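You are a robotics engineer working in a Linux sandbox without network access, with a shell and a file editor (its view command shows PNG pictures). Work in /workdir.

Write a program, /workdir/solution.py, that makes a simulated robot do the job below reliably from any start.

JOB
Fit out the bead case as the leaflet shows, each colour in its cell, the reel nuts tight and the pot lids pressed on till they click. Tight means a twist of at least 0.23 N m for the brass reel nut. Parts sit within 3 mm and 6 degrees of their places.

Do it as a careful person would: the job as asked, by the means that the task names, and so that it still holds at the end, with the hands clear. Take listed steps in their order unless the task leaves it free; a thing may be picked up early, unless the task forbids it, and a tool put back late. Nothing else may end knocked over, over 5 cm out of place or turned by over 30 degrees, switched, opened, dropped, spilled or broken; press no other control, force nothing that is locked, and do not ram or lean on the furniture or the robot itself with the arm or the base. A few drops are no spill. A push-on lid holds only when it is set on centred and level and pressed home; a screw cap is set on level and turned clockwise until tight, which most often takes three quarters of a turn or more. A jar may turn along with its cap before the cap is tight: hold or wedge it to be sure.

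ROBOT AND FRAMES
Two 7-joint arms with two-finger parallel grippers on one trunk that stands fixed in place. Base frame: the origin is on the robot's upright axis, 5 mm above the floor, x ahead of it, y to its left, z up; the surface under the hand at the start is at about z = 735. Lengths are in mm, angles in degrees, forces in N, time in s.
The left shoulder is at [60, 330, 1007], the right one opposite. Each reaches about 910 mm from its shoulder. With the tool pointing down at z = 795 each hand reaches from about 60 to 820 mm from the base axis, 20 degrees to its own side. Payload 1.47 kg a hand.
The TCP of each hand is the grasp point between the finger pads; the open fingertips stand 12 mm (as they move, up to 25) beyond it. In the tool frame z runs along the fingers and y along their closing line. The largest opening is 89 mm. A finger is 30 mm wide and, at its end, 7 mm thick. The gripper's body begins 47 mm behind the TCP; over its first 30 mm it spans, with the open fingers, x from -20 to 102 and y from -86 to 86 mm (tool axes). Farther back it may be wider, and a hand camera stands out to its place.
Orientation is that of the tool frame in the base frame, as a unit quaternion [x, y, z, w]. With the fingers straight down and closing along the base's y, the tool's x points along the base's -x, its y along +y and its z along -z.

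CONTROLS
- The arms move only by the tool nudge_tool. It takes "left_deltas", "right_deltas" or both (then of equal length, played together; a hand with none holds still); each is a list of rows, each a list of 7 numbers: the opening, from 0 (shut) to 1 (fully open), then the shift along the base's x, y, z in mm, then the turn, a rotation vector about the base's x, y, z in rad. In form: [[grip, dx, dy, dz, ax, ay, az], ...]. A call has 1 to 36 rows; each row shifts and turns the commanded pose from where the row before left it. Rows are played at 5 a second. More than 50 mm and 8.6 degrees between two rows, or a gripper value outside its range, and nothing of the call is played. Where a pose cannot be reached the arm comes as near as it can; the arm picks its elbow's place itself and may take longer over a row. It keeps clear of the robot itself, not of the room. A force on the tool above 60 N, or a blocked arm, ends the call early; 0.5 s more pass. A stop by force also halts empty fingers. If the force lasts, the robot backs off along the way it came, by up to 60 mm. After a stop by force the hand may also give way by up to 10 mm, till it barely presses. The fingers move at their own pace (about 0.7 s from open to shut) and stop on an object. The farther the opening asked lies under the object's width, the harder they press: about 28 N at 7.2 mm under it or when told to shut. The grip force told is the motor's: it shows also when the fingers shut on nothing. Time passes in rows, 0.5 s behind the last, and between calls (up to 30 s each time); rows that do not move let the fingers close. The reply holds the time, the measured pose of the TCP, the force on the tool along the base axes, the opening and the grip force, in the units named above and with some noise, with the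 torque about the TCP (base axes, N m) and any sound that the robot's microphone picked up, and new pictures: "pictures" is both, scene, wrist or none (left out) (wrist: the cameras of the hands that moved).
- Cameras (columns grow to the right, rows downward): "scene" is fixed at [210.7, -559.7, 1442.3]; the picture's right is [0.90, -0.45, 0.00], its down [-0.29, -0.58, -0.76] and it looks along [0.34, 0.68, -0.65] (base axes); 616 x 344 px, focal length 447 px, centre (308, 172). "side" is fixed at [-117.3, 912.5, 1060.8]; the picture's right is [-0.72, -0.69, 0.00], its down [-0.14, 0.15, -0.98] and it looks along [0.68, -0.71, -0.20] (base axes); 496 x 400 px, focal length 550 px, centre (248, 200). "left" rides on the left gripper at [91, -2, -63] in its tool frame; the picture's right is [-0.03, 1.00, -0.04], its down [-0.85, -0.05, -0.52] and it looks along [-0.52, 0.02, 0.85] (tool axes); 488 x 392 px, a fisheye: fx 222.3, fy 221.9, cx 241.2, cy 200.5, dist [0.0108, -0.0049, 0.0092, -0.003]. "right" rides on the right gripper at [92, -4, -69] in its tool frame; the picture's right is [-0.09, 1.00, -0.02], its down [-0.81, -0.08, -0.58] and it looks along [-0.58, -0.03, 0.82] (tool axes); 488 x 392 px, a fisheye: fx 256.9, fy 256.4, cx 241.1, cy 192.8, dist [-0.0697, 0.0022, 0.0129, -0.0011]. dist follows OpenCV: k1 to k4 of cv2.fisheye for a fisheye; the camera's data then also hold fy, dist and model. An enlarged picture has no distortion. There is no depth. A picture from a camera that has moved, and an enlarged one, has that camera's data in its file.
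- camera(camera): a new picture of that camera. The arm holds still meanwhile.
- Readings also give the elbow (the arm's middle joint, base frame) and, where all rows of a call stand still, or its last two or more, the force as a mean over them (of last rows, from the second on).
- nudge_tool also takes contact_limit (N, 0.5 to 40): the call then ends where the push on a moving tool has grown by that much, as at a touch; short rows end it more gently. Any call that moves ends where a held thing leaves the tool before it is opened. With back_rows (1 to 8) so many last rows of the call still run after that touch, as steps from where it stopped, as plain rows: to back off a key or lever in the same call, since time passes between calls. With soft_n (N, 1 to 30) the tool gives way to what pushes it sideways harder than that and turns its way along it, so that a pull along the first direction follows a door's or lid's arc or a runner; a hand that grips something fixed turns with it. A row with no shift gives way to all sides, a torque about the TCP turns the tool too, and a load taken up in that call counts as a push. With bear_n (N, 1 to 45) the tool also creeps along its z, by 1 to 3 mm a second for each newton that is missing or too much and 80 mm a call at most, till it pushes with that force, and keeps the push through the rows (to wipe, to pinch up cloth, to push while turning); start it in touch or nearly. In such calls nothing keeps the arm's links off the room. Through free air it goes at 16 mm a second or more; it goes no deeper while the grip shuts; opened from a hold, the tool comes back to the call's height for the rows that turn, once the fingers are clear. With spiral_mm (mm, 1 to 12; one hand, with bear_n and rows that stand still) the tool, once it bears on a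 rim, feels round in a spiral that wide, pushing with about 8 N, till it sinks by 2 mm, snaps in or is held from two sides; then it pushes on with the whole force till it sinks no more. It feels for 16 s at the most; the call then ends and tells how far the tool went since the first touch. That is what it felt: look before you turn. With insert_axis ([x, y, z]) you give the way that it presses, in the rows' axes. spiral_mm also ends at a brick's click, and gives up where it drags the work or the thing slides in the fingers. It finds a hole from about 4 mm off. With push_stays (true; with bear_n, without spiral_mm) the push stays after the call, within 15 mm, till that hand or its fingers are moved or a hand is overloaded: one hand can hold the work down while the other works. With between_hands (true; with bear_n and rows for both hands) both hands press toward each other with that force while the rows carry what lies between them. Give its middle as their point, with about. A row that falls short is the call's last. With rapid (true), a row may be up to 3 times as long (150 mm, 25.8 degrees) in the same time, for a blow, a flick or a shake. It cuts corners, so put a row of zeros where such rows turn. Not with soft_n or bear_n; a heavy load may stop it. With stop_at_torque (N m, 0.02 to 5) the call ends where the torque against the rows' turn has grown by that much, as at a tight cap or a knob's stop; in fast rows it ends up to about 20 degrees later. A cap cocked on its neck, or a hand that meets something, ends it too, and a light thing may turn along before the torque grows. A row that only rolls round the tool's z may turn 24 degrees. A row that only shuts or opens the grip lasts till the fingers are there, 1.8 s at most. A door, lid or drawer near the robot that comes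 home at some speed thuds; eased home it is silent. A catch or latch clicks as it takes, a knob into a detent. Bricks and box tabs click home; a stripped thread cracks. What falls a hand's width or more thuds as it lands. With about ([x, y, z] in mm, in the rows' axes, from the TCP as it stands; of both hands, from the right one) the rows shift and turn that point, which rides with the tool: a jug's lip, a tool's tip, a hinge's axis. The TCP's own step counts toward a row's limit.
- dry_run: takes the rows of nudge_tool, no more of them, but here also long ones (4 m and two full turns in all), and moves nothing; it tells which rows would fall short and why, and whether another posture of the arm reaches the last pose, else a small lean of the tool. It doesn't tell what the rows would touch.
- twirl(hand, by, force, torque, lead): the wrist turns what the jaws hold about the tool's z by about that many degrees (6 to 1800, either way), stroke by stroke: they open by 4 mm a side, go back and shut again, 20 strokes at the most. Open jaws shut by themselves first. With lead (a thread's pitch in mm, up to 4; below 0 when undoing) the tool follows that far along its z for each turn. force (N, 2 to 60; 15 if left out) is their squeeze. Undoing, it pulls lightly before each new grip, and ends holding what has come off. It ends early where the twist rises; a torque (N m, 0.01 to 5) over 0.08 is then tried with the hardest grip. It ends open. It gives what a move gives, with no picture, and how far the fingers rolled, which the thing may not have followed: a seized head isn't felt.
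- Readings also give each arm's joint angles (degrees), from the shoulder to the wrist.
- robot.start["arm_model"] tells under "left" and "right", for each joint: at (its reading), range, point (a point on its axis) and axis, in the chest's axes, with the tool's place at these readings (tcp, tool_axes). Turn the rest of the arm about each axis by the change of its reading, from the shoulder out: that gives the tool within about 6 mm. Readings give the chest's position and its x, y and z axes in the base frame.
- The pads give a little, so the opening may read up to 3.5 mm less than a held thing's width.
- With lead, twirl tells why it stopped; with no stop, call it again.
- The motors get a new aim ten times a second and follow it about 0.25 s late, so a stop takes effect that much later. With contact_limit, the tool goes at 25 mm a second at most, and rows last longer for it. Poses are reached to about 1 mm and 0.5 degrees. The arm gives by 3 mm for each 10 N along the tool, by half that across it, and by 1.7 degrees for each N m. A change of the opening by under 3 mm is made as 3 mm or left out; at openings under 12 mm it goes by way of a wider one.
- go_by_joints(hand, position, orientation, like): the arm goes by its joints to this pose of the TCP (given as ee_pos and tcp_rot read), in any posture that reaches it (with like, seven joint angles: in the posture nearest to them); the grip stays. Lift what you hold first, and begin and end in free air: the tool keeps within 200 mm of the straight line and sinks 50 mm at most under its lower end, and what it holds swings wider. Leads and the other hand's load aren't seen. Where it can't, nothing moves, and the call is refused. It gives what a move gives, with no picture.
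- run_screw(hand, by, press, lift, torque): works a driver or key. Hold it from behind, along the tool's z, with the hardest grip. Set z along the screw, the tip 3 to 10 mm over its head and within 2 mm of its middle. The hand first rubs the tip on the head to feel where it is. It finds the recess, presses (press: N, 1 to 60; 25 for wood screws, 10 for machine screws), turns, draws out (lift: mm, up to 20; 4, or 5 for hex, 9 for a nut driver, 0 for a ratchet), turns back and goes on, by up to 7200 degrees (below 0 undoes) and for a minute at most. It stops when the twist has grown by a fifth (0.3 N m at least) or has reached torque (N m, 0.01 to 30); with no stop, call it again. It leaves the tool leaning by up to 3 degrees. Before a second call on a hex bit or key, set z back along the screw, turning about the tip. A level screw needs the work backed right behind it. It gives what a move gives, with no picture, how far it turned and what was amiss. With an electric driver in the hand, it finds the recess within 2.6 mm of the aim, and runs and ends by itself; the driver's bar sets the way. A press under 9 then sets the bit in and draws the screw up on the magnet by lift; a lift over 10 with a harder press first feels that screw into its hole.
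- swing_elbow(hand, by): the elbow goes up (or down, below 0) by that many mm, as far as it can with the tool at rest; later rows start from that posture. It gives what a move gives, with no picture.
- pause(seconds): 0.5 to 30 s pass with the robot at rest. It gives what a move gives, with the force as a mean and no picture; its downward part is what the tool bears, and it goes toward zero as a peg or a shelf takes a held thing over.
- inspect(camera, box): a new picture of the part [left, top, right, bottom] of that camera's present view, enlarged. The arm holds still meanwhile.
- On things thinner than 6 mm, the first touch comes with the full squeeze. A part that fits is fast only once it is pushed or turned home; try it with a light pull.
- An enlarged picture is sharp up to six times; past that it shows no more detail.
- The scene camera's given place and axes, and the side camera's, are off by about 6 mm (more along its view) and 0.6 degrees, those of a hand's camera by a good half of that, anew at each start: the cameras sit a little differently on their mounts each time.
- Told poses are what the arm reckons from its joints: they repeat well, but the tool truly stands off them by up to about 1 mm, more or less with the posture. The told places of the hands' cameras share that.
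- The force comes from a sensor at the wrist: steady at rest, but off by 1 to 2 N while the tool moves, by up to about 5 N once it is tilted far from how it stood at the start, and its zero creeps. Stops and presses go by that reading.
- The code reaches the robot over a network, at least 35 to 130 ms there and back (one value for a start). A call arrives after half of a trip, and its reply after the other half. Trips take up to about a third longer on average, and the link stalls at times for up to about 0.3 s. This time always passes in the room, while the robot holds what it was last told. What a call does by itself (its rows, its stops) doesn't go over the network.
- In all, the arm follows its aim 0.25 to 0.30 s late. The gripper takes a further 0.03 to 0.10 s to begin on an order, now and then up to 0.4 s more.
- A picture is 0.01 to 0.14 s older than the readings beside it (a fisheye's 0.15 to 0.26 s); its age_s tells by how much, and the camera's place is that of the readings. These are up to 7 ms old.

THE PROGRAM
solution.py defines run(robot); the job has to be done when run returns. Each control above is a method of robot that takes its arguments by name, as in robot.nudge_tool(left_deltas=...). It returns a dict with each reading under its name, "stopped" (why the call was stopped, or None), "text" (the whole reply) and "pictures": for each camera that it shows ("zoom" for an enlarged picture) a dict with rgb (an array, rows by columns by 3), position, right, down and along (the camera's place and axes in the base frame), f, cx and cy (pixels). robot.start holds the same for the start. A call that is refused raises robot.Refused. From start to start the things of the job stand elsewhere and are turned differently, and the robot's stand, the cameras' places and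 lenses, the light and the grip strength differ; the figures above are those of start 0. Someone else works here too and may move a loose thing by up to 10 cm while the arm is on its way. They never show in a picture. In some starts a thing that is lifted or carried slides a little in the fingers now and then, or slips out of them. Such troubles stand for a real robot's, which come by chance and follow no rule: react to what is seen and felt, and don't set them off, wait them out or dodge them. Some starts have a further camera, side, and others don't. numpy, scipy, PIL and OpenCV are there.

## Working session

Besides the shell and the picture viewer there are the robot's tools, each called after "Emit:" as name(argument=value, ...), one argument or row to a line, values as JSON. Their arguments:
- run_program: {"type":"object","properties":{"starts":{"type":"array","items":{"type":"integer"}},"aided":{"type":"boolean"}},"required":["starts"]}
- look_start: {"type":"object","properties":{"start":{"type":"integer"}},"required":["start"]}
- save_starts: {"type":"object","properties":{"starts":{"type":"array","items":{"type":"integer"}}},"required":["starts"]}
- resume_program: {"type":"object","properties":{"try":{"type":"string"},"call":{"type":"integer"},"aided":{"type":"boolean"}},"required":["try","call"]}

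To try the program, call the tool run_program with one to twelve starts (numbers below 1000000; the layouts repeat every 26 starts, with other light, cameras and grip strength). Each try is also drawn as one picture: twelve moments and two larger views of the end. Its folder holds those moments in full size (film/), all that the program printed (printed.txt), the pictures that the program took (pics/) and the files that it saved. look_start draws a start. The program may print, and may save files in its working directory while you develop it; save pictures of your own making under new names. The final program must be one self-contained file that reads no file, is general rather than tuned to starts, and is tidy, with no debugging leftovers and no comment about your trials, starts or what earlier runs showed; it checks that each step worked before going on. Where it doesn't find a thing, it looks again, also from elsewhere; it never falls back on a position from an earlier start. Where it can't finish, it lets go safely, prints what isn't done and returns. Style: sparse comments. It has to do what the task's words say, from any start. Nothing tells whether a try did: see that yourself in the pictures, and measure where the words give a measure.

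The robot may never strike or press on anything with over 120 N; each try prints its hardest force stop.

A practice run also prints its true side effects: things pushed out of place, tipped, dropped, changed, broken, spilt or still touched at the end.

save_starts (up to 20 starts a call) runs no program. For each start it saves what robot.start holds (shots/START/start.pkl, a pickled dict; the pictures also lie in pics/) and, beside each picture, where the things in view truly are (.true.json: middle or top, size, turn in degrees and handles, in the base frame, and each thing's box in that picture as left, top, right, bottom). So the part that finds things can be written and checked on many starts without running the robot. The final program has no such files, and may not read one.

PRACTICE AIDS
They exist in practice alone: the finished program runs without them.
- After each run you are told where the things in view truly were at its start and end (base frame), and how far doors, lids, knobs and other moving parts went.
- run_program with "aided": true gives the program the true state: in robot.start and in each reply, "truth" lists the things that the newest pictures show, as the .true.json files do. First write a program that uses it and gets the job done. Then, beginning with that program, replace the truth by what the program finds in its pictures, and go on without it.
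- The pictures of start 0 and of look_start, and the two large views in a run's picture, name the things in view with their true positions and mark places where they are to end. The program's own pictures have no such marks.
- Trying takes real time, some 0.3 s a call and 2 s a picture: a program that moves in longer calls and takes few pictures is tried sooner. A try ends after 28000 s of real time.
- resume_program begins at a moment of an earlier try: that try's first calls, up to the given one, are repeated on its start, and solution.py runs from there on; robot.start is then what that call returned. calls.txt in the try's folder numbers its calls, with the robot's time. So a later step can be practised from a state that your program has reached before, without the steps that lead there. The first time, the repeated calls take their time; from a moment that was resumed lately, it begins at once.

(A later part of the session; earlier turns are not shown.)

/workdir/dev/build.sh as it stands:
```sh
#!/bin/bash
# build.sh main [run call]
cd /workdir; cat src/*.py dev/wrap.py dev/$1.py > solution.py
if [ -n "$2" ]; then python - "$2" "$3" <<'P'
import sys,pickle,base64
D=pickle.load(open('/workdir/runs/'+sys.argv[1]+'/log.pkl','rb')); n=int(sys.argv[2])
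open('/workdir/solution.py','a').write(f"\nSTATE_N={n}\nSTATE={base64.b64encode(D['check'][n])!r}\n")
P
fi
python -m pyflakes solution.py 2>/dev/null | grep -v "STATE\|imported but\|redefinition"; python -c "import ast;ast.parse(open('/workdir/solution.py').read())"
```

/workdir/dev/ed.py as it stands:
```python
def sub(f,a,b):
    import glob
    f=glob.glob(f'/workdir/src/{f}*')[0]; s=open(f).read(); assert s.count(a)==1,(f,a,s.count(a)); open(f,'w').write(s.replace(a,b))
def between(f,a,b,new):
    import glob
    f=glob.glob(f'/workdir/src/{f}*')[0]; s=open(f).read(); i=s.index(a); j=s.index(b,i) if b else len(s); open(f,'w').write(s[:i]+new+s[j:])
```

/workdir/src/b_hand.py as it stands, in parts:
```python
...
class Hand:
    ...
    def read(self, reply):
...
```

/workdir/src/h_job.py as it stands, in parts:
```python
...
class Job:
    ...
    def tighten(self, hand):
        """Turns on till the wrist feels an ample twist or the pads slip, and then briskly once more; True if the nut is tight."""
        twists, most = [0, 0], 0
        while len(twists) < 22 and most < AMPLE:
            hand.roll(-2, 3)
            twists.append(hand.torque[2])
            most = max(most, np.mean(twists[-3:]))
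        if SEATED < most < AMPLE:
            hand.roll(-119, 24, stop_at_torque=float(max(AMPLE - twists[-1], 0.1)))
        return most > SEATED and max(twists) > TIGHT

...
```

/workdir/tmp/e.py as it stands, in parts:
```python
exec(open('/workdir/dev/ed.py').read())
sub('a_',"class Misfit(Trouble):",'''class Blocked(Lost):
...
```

```bash
cd /workdir && cat src/f_bench.py; sed -n 1,166p src/g_plan.py
```

```text
COUNT = {'long divider': 1, 'short divider': 3, 'reel': 2, 'nut': 2, 'pot': 6, 'lid': 6}
ENOUGH = {'case': 0.3, 'long divider': 0.4, 'short divider': 0.4, 'reel': 0.33, 'nut': 0.25, 'pot': 0.19, 'lid': 0.4}
SURE = {'long divider': 0.45, 'short divider': 0.6, 'reel': 0.43, 'nut': 0.4, 'pot': 0.19, 'lid': 0.55}
NEAR, MIDDLING, FAR = (5, 3, 1.5, 1), (8, 5, 3, 1.5, 1), (16, 12, 8, 5, 3, 1.5, 1)
TABLE_MIDDLE, TABLE_HALF = np.array([580., 0, 0]), (380, 700)


def likely_offsets(views):
    """Rows of joint offsets, each as large as is likely: small, and such that the tool stays within a millimetre."""
    levers = np.hstack([np.radians(np.cross(view.linkage[1], view.tool[0] - view.linkage[0])[:6]) for view in views])
    return np.linalg.inv(np.linalg.cholesky(np.eye(6) / 0.2 ** 2 + levers @ levers.T / len(views) / 0.8 ** 2))


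class Bench:
    """What is known of the things on the table."""

    def __init__(self, views):
        rim, score, yaw = spot_case(views, TABLE_MIDDLE + 775 * UP, TABLE_HALF)
        if score < 0.5:
            raise Lost('the case is not to be seen')
        self.case, self.scale = Part('case', rim - RIM * UP, yaw), 1.02
        self.leaflet, self.loose, self.fitted = None, [], []
        self.level, self.clutter, self.strange = self.case.pos[2], np.zeros((0, 3)), np.zeros((0, 3))

    def in_case(self, point):
        return self.case.pos + self.scale * np.asarray(point) @ self.case.axes.T

    def over_case(self, points, margin=0):
        return (abs((points - self.case.pos) @ self.case.axes)[..., :2] < self.scale * CASE_HALF + margin).all(-1)

    def top(self, part):
        return part.pos + self.scale * part.size[2] * part.axes[:, 2]

    def outline(self, part):
        if part.round:
            points = RADIUS[part.kind] * circle(32)
        elif part.kind != 'case':
            points = corners(np.linspace(-0.5, 0.5, 31), [-0.5, 0.5], [0]) * part.size
        else:
            square = circle(120) / abs(circle(120)).max(1)[:, None]
            points = np.vstack([square * [*CASE_HALF, 0], square * [*CASE_HALF - WALL, 0],
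                                np.c_[CELLS[::4], [POST_TIP - RIM] * 2]])
        return self.top(part) + self.scale * points @ part.axes.T

    def beside(self, part, points, margin=12):
        """Which points are clear of the part and of its shadow."""
        apart = cKDTree(flat(self.outline(part))).query(flat(points))[0] > margin
        return apart & (abs(flat(points - part.pos) @ part.axes)[:, :2] > 0.4 * part.size[:2]).any(1)

    def refine(self, part, views, leeway, reaches=(3, 1.5, 1)):
        """Moves part to where the views show it, given its leeway along and about its own axes; False if not seen."""
        top, axes = self.top(part), part.axes

        def place(x):
            turned = self.scale * axes @ spin(x[3:])
            return top + axes @ x[:3] - part.size[2] * turned[:, 2], turned
        x, part.share = fit(views, part.edges, place, np.maximum(leeway, 1e-3), reaches, part.roughness())
        if part.share >= ENOUGH[part.kind]:
            part.pos, part.axes = place(x)[0], axes @ spin(x[3:])
        return part.share >= ENOUGH[part.kind]

    def calibrate(self, all_views, hands, levels=None):
        """Fits the case, its scale, the cameras' seats and the joints' offsets; levels are the table's heights as felt."""
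        views = [view for view in all_views if seen(view, self.outline(self.case)).mean() > 0.3]
        pos, axes, scale = self.case.pos, self.case.axes, self.scale
        likely = [likely_offsets([view for view in all_views if view.hand is hand]) for hand in hands]
        free = 1e-3 if levels else 1
        if levels:
            pos[2] = np.mean(levels)

        def errors(x):
            return [(hand.mount + change[:6], hand.offsets + change[6:] @ ways)
                    for hand, change, ways in zip(hands, x[5:].reshape(2, -1), likely)]

        def place(x, views=views):
            known = errors(x)
            for view in views:
                k = hands.index(view.hand)
                view.correct(*known[k])
                view.pos[2] += pos[2] - levels[k] if levels else 0
            return pos + x[:3], rz(x[3]) @ axes * (scale + x[4])

        def fitted(case, seats):
            first = np.r_[case, np.outer(seats, np.eye(12)[2]).ravel()]
            x, share = fit(views, case_edges, lambda x: place(first + x),
                           [10, 10, 10 * free, 3, 0.05] + ([3, 3, 5, 0.5, 0.5, 0.5] + [free] * 6) * 2,
                           (4, 3, 2, 1, 1) if levels else (20, 16, 12, 10, 8, 6, 5, 4, 3, 2, 1))
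            return share, list(first + x)
        if levels:
            share, x = fitted([0] * 5, [0, 0])
        else:
            best = max(fitted(case, [0, 0]) for case in corners([0], [0], [-8, 8], [0], [-0.03, 0.02, 0.07]))
            share, x = max(best, *(fitted(best[1][:5], seats) for seats in corners([-8, 8], [-8, 8])))
        if share < 0.45:
            raise Lost('the pictures of the case do not agree')
        x = np.array(x)
        self.case.pos, self.case.axes, self.scale = place(x, all_views)[0], rz(x[3]) @ axes, scale + x[4]
        self.level = self.case.pos[2]
        around = self.in_case(np.vstack([radius * circle(40) for radius in (150, 170, 190)]))
        for hand, (hand.mount, hand.offsets) in zip(hands, errors(x)):
            table = np.vstack([v.sample(v.project(around))[seen(v, around)] for v in views if v.hand is hand])
            table = table[table.min(1) > 0.6 * np.percentile(table.min(1), 80)]
            hand.tint = np.median(table / table.mean(1)[:, None], axis=0)
        if self.post_score(views, -1) > self.post_score(views, 1):
            self.case.axes = rz(180) @ self.case.axes

    def post_score(self, views, end):
        threads, score = self.in_case(corners([end * CELLS[0, 0]], CELLS[::4, 1], range(42, 54, 2))), 0
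        for view in views:
            aside = np.cross(UP, threads - view.pos)
            middle, left, right = (view.sample(view.project(threads + k * aside / norm(aside, axis=1)[:, None]))[:, 2]
                                   for k in (0, -6, 6))
            score += (np.maximum(middle - np.maximum(left, right), 0) * seen(view, threads)).sum()
        return score

    def find_case(self, views):
        """Follows the case, which may have been dragged a little or moved altogether."""
        last, last_yaw = self.case.pos, bearing(self.case.axes[:, 0])

        def fitted(pos, yaw, leeway, reaches):
            case = Part('case', [*pos[:2], self.level], yaw)
            self.refine(case, views, [leeway, leeway, 0.5, 0, 0, leeway / 2], reaches)
            return case

        def merit(case):
            return case.share - min(norm(case.pos - last) / 60, 0.2)
        best = max(fitted(last, last_yaw, 2, NEAR), fitted(last, last_yaw, 6, FAR), key=merit)
        if best.share < 0.36 or len(views) > 2:
            rim, _, yaw = spot_case(views, self.top(self.case), 280)
            best = max(best, fitted(rim, last_yaw + wrap(yaw - last_yaw, 180), 10, FAR), key=merit)
        best = max(best, *(fitted(best.pos + best.axes @ out, bearing(best.axes[:, 0]), 2, NEAR)
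                           for out in self.scale * WALL * circle(4)), key=merit)
        if best.share < ENOUGH['case']:
            raise Lost('the case is not where it was')
        self.case = best

    def showing(self, part, views):
        return [view for view in views if seen(view, self.outline(part)).mean() > (0.99 if part.round else 0.5)]

    def sightings(self, kind, views, count):
        """Round parts of this kind that the views show upright on the table, the surest first."""
        found = []
        for foot, score, colour in spot_round(kind, views, TABLE_MIDDLE + self.level * UP, TABLE_HALF, self.scale, count + 6):
            part = Part(kind, foot, 0, colour)
            clear = self.showing(part, views)
            if score < 0.5 or not clear or self.leaflet.covers(foot) or self.over_case(foot):
                continue
            if self.refine(part, clear, [3, 3, 0.3, 0, 0, 0], (3, 2, 1.5)):
                found.append((score * self.belongs(part, clear), part))
        return [part for score, part in sorted(found, key=lambda f: -f[0] - f[1].share / 2) if score > 0.5][:count]

    def belongs(self, part, views):
        return on_own_table(part.pos, views) if part.kind == 'nut' and not self.over_case(part.pos) else 1

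    def take_stock(self, views):
        middle = TABLE_MIDDLE + self.level * UP
        wanted = {kind: count - sum(part.kind == kind for part in self.fitted) for kind, count in COUNT.items()}
        self.loose = [part for kind in RADIUS if wanted[kind] for part in self.sightings(kind, views, wanted[kind])]
        kinds = [kind for kind in HALF_LENGTH for _ in range(wanted[kind])]
        if kinds:
            spots = spot_dividers(kinds, views, middle + 3 * UP, TABLE_HALF, self.scale, range(0, 180, 2),
                                  lambda points: self.leaflet.covers(points) | self.over_case(points))
            for kind, (foot, score, yaw) in zip(kinds, spots):
                part = Part(kind, foot, yaw)
                if score > 0.5 and self.refine(part, self.showing(part, views), [3, 2, 3, 0, 0, 1], (3, 2, 1.5, 1)):
                    self.loose.append(part)
        self.clutter = spot_clutter(views, middle, TABLE_HALF)

    def guesses(self, kind, hue, views, middle, half, barred):
        """Spots where such a part seems to rest on the level of middle: (score, the ways that it may lie there)."""
        if kind in HALF_LENGTH:
            for foot, score, yaw in spot_dividers([kind], views, middle, half, self.scale, range(0, 180, 2), barred):
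                yield score, [Part(kind, foot, yaw).tilted([0, pitch, 0]) for pitch in (-8, 0, 8)]
        else:
            for shape in (Part, Fallen)[:1 + (kind == 'lid')]:
                for foot, score, colour in spot_round(kind, views, middle, half, self.scale, COUNT[kind] + 2, shape is Fallen):
                    yield score, [shape(kind, foot, 0, colour).tilted(tilt) for tilt in [0 * UP, *40 * circle(8)]]
        if kind != 'lid':
            size, hue = self.scale * Fallen(kind, middle).size, BRASS_HUE if kind == 'nut' else hue
            for foot, score, yaw, colour in spot_lying(size, hue, views, middle, half, barred):
                yield score, [Fallen(kind, foot, yaw + turn, colour) for turn in range(0, 180, 20 if kind in ROLLING else 180)]

    def strays(self, kind, hue, views, middle, half):
        """Where a missing part may lie, on the table or on other things and on any face; the likeliest first."""
        others = [part for part in self.loose + self.contents() if part.kind == kind or {kind, part.kind} <= {*HALF_LENGTH}]
        known = cKDTree(flat(np.vstack([0 * UP, *(part.pos if part.round else self.outline(part) for part in others)])))
        found = []

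        def barred(points):
            return self.leaflet.covers(points) | (known.query(flat(points))[0] < RADIUS.get(kind, 5))
        for rise in self.scale * np.array([0, FLOOR, 20, RIM, FLOOR + HEIGHT['pot']]):
            for score, ways in self.guesses(kind, hue, views, flat(middle) + (self.level + rise) * UP, half, barred):
                foot = ways[0].pos
                clear = sorted(self.showing(ways[0], views), key=lambda view: norm(view.pos - foot))[:4]
                if score > 0.35 and clear and not (kind in RADIUS and barred(foot)) and self.belongs(ways[0], clear) > 0.5:
                    found += [(score / 2 + part.share, part) for part in ways if self.refine(part, clear, part.leeway(), MIDDLING)]
        parts = [part for _, part in sorted(found, key=lambda f: -f[0]) if part.pos[2] > self.level - 4]
        return [part for i, part in enumerate(parts) if all(norm(flat(part.pos - other.pos)) > 25 for other in parts[:i])]

    def variation(self, part, views):
        view = max(views, key=lambda view: (view.pos - part.pos) @ part.axes[:, 0])
        colours = view.sample(view.project(part.pos + self.scale * part.marks() @ part.axes.T))
        return norm(colours.std(0)) / (colours.mean() + 1)

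    def note_strange(self, points):
        """Keeps those points as obstacles that stand high and belong to nothing known."""
        points = points[(points[:, 2] > self.level + 25) & ~self.leaflet.covers(points) & ~self.over_case(points, 15)]
        known = cKDTree(np.vstack([self.outline(part) for part in [self.case, *self.loose]])[:, :2])
        points = points[known.query(points[:, :2])[0] > 30]
        self.strange = points[cKDTree(points).query(points, 4)[0][:, -1] < 15]

    def remove(self, part):
        self.loose.remove(part)
        self.clutter = self.clutter[self.beside(part, self.clutter, 8 + 0.4 * part.size[2] if part.round else 12)]

    def settle(self, part):
        part.seat = (part.pos - self.case.pos) @ self.case.axes / self.scale, self.case.axes.T @ part.axes
        self.fitted.append(part)

    def contents(self):
        for part in self.fitted:
            part.pos, part.axes = self.in_case(part.seat[0]), self.case.axes @ part.seat[1]
        return self.fitted

    def fitted_at(self, kind, pos):
        return min((part for part in self.contents() if part.kind == kind), key=lambda part: norm(part.pos - pos))

    def obstacles(self, but=None):
        parts = [part for part in [self.case, *self.loose, *self.contents()] if part is not but]
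        return np.vstack([self.leaflet.points() - 15 * self.leaflet.axes[:, 0], *map(self.outline, parts)])

    def free_places(self, part):
        """Where part could stand on the table, the roomiest first: (part there, its distance from all else)."""
        ground = level(np.array([520., 0, self.level]), (240, 500), 10)
        taken = cKDTree(flat(np.vstack([self.clutter, self.obstacles(part)])))
        room = taken.query(flat(ground))[0] * ~self.over_case(ground) * ~self.leaflet.covers(ground)
        places = [moved(part, ground[at], yaw) for at, gap in peaks(room, 150, 3) if gap > 30
                  for yaw in range(0, 180, 180 if part.kind in RADIUS else 20)]
        places = [(there, taken.query(flat(self.outline(there)))[0].min()) for there in places]
        return sorted((place for place in places if place[1] > 14), key=lambda place: -place[1])


GRIP_DEPTH = {'long divider': (14, 19), 'short divider': (14, 19), 'reel': (11, 14), 'nut': (8.5, 9.5),
              'pot': (18, 21), 'lid': (8.8, 8.8)}
FALLEN_GRIP = {'reel': (-12, 30), 'nut': (-16, 18), 'pot': (-11, 30), 'lid': (0, 8.8)}
LEANS = (0, 10, 20, 30, 38, 46)
MOST_LEAN = {'reel': 20, 'nut': 0, 'pot': 20, 'lid': 10}
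PICK_GAP, RELEASE_GAP = 13, 6


class Step:
    """One part's place in the case."""

    def __init__(self, name, kind, seat, yaw=0, hue=None):
        self.name, self.kind, self.seat, self.yaw, self.hue = name, kind, np.array(seat, float), yaw, hue
        self.taken = self.part = self.stray = self.hand = None
        self.fast, self.tried, self.blocked, self.failures = False, [], [], 0


def list_steps(leaflet):
    hues, pot_cells = hsv(leaflet.colours)[0], (1, 2, 3, 5, 6, 7)
    cells = [f'{row} cell {column}' for row in ('back', 'front') for column in (4, 3, 2, 1)]
    return ([Step('long divider', 'long divider', [0, 0, FLOOR])] +
            [Step(f'short divider {k + 2}', 'short divider', [k * PITCH, 0, FLOOR], 90) for k in (-1, 0, 1)] +
            [Step(f'reel in {cells[i]}', 'reel', [*CELLS[i], FLOOR], hue=hues[i]) for i in (0, 4)] +
            [Step(f'nut in {cells[i]}', 'nut', [*CELLS[i], FLOOR + HEIGHT['reel']]) for i in (0, 4)] +
            [Step(f'pot in {cells[i]}', 'pot', [*CELLS[i], FLOOR], hue=hues[i]) for i in pot_cells] +
            [Step(f'lid in {cells[i]}', 'lid', [*CELLS[i], FLOOR + HEIGHT['pot'] - LID_SINK]) for i in pot_cells])


def moved(part, pos, yaw=0):
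    return Part(part.kind, pos, yaw, part.colour)


def cheapest(options, part):
    cost, *way = min(options, key=lambda option: option[0])
    if cost == np.inf:
        raise Blocked(part)
    return way


class Planner:
    """Chooses parts, hands and the ways to hold them."""

    def __init__(self, bench, hands):
        self.bench, self.hands = bench, hands

    def part_for(self, steps):
        """The loose part that suits the first of the steps still to do."""
        if steps[0].stray in self.bench.loose:
            return steps[0].stray
        parts = [part for part in self.bench.loose if part.kind == steps[0].kind]
        steps = steps[:1] + [step for step in steps[1:] if step.kind == steps[0].kind and step.hue is not None]
        cost = np.array([[norm(part.pos - self.bench.in_case(step.seat)) / 100 if step.hue is None else
                          min(abs(wrap(hsv(part.colour)[0] - step.hue)), 40) for part in parts] for step in steps])
        for i, j in zip(*linear_sum_assignment(cost ** 2)):
            if i == 0 and cost[i, j] < 35:
                return parts[j]
        raise Lost(f'no {steps[0].kind} for this place is to be seen')

    def goal(self, part, step):
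        return moved(part, self.bench.in_case(step.seat), bearing(self.bench.case.axes[:, 0]) + step.yaw)

    def depth(self, kind, lean):
        """How far the fingers' lowest corner reaches under the part's top."""
        wanted, most = self.bench.scale * np.array(GRIP_DEPTH[kind])
        return min(wanted + 15 * np.sin(np.radians(lean)), most)

    def grasp(self, part, heading, lean, side=0):
        """The tool's pose for holding part; a fallen one is held so that its top stays free for the other hand."""
        yaw, scale, top = bearing(part.axes[:, 0]), self.bench.scale, self.bench.top(part)
        turn = heading - yaw - (0 if part.round else wrap(heading - yaw, 180))
        axes, tip = tool(turn, lean), fingertip(scale * part.size[1])
        if isinstance(part, Fallen):
            frame, (along, depth) = rz(yaw), FALLEN_GRIP.get(part.kind, (35 * side, THICKNESS))
        elif part.round:
            frame, along, depth = part.axes, 0, self.depth(part.kind, lean)
        else:
            usual = (-26 - lean if part.kind == 'long divider' else -28) * np.cos(np.radians(turn))
            frame, along = part.axes, part.end * (scale * part.size[0] / 2 - 14) or usual
            depth = min(self.depth(part.kind, lean), max(top[2] - self.bench.level - scale * RACK_TOP - 1.5, 11))
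        pos = -axes @ [-0.27 * lean, 0, tip]
        pos[2] = -depth - axes[2] @ [-15, 0, tip]
        return top + along * part.axes[:, 0] + frame @ pos, frame @ axes

    def best_heading(self, hand, part, lean, gap, but):
        """The cost and heading of the best way for hand to hold part where it stands."""
        bench, best = self.bench, (np.inf, 0)
        hard, soft = (points[norm(flat(points - part.pos), axis=1) < reach] for points, reach in (
            (bench.obstacles(but), 260), (np.vstack([bench.strange, bench.clutter + 12 * UP]), 130)))
        soft = soft[bench.beside(part, soft)]
        opening = max(bench.scale * part.size[1] + gap, 13)
        for heading in bearing(part.axes[:, 0]) + np.arange(0, 360, 15 if part.round else 180):
            pos, axes = self.grasp(part, heading, lean, hand.side)
            twist, strain = abs(hand.twist(pos, heading)), -min(hand.slack(pos, axes), hand.slack(pos + 45 * UP, axes), 0)
            if twist < 145 - abs(attitude(axes)[1]) and strain < STRETCH and axes[2, 2] < -0.66 and axes[2, 0] > -0.35:
                room, doubtful = (clearance(pos, axes, opening, points) for points in (hard, soft))
                if room > 1:
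                    cramp = 0.3 * max(10 - room, 0) ** 2 + 0.2 * max(10 - doubtful, 0) ** 2 - min(room, 25) / 10
                    best = min(best, (cramp + strain + twist / 40 + lean / 4, heading))
        return best

    def ways_in(self, part, step):
        """The cost and heading for each hand and lean that could put part in its place."""
        goal, ways = self.goal(part, step), {}
        for hand in self.hands:
            for lean in LEANS:
                if lean <= MOST_LEAN.get(part.kind, 90):
                    there = moved(goal, goal.pos + self.drop(part.kind, lean) * UP, bearing(goal.axes[:, 0]))
                    ways[hand, lean] = self.best_heading(hand, there, lean, RELEASE_GAP, part)
        return ways

    def drop(self, kind, lean):
        """A reel is let go on its post while the fingers are still over the dividers."""
        return (kind == 'reel') * (self.bench.scale * (RIM - FLOOR - HEIGHT['reel']) + self.depth(kind, lean) + 3)

    def resting_places(self, hand, part, lean, taker):
        """Free places where hand could set part down within the taker's reach: (cost, part there, heading)."""
        places = []
        for there, room in self.bench.free_places(part):
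            grip = self.bench.top(there) + 60 * UP
            outward = tool(bearing(grip - hand.shoulder), lean)
            if len(places) < 5 and taker.slack(grip, tool(0)) > 5 and hand.slack(grip, outward) > 0:
                cost, heading = self.best_heading(hand, there, lean, PICK_GAP, part)
                if cost < np.inf:
                    places.append((cost + max(45 - room, 0) / 2, there, heading))
        return sorted(places, key=lambda place: place[0])

    def plan(self, part, step):
        """The hand, lean and heading to pick part with, and the hand to leave it for if it can't be put in at once."""
        ways_in, picks = self.ways_in(part, step), []
        for part.end in (0,) if part.round else (0, -1, 1):
            for hand in self.hands:
                for lean in LEANS:
                    cost, heading = self.best_heading(hand, part, lean, PICK_GAP, part)
                    cost += 2 * hand.parked + 15 * max(step.tried.count((hand, lean)) - 1, 0) + 60 * step.blocked.count(part.end)
                    picks.append((cost, part.end, hand, lean, heading))
        options = [(cost + ways_in[hand, lean][0], end, hand, lean, heading, None)
                   for cost, end, hand, lean, heading in picks if not end and (hand, lean) in ways_in]
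        for cost, end, hand, lean, heading in sorted(picks, key=lambda pick: pick[0]):
            for taker in self.hands:
                total = cost + ways_in[taker, 0][0] + 25
                if total < min(option[0] for option in options):
                    options += [(total + place[0], end, hand, lean, heading, taker)
                                for place in self.resting_places(hand, part, lean, taker)[:1]]
        part.end, *way = cheapest(options, part)
        return way

    def rescue(self, part, step):
        """The hand, lean and heading to pick a fallen part with, and the hand that takes it over."""
        ways_in, options = self.ways_in(part, step), []
        for hand, taker in (self.hands, self.hands[::-1]):
            for lean in LEANS[:5 if part.round else 3]:
                cost, heading = self.best_heading(hand, part, lean, PICK_GAP, part)
                cost += lean + min(ways_in[taker, 0][0], 60) + 15 * step.tried.count((hand, lean))
                options.append((cost, hand, lean, heading, taker))
        return cheapest(options, part)

    def way_out(self, hand, part):
        """The shift that best takes part clear of its neighbours and into reach; a standing divider goes lengthwise."""
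        ways = circle(24) if part.size[1] > THICKNESS else flat(circle(2) @ part.axes.T)
        outline, clutter = flat(self.bench.outline(part)), flat(self.bench.clutter)
        others = cKDTree(np.vstack([flat(self.bench.obstacles(part)), clutter[self.bench.beside(part, clutter)]]))
        return max(45 * ways, key=lambda by: min(hand.slack(part.pos + by, tool(0)), 0) + sum(
            np.sqrt(np.minimum(others.query(outline + share * by)[0], 35)).mean() for share in (0.3, 0.6, 1)) * 10)
```

```bash
cd /workdir && python - <<'E'
exec(open('/workdir/dev/ed.py').read())
sub('h_','"""Turns on till the wrist feels an ample twist or the pads slip, and then briskly once more; True if the nut is tight."""','"""Turns on till the twist is ample, with a brisk turn after it if the pads slip first; True if the nut is tight."""')
E
dev/build.sh m1; wc -l solution.py
```

```text
1874 solution.py
```

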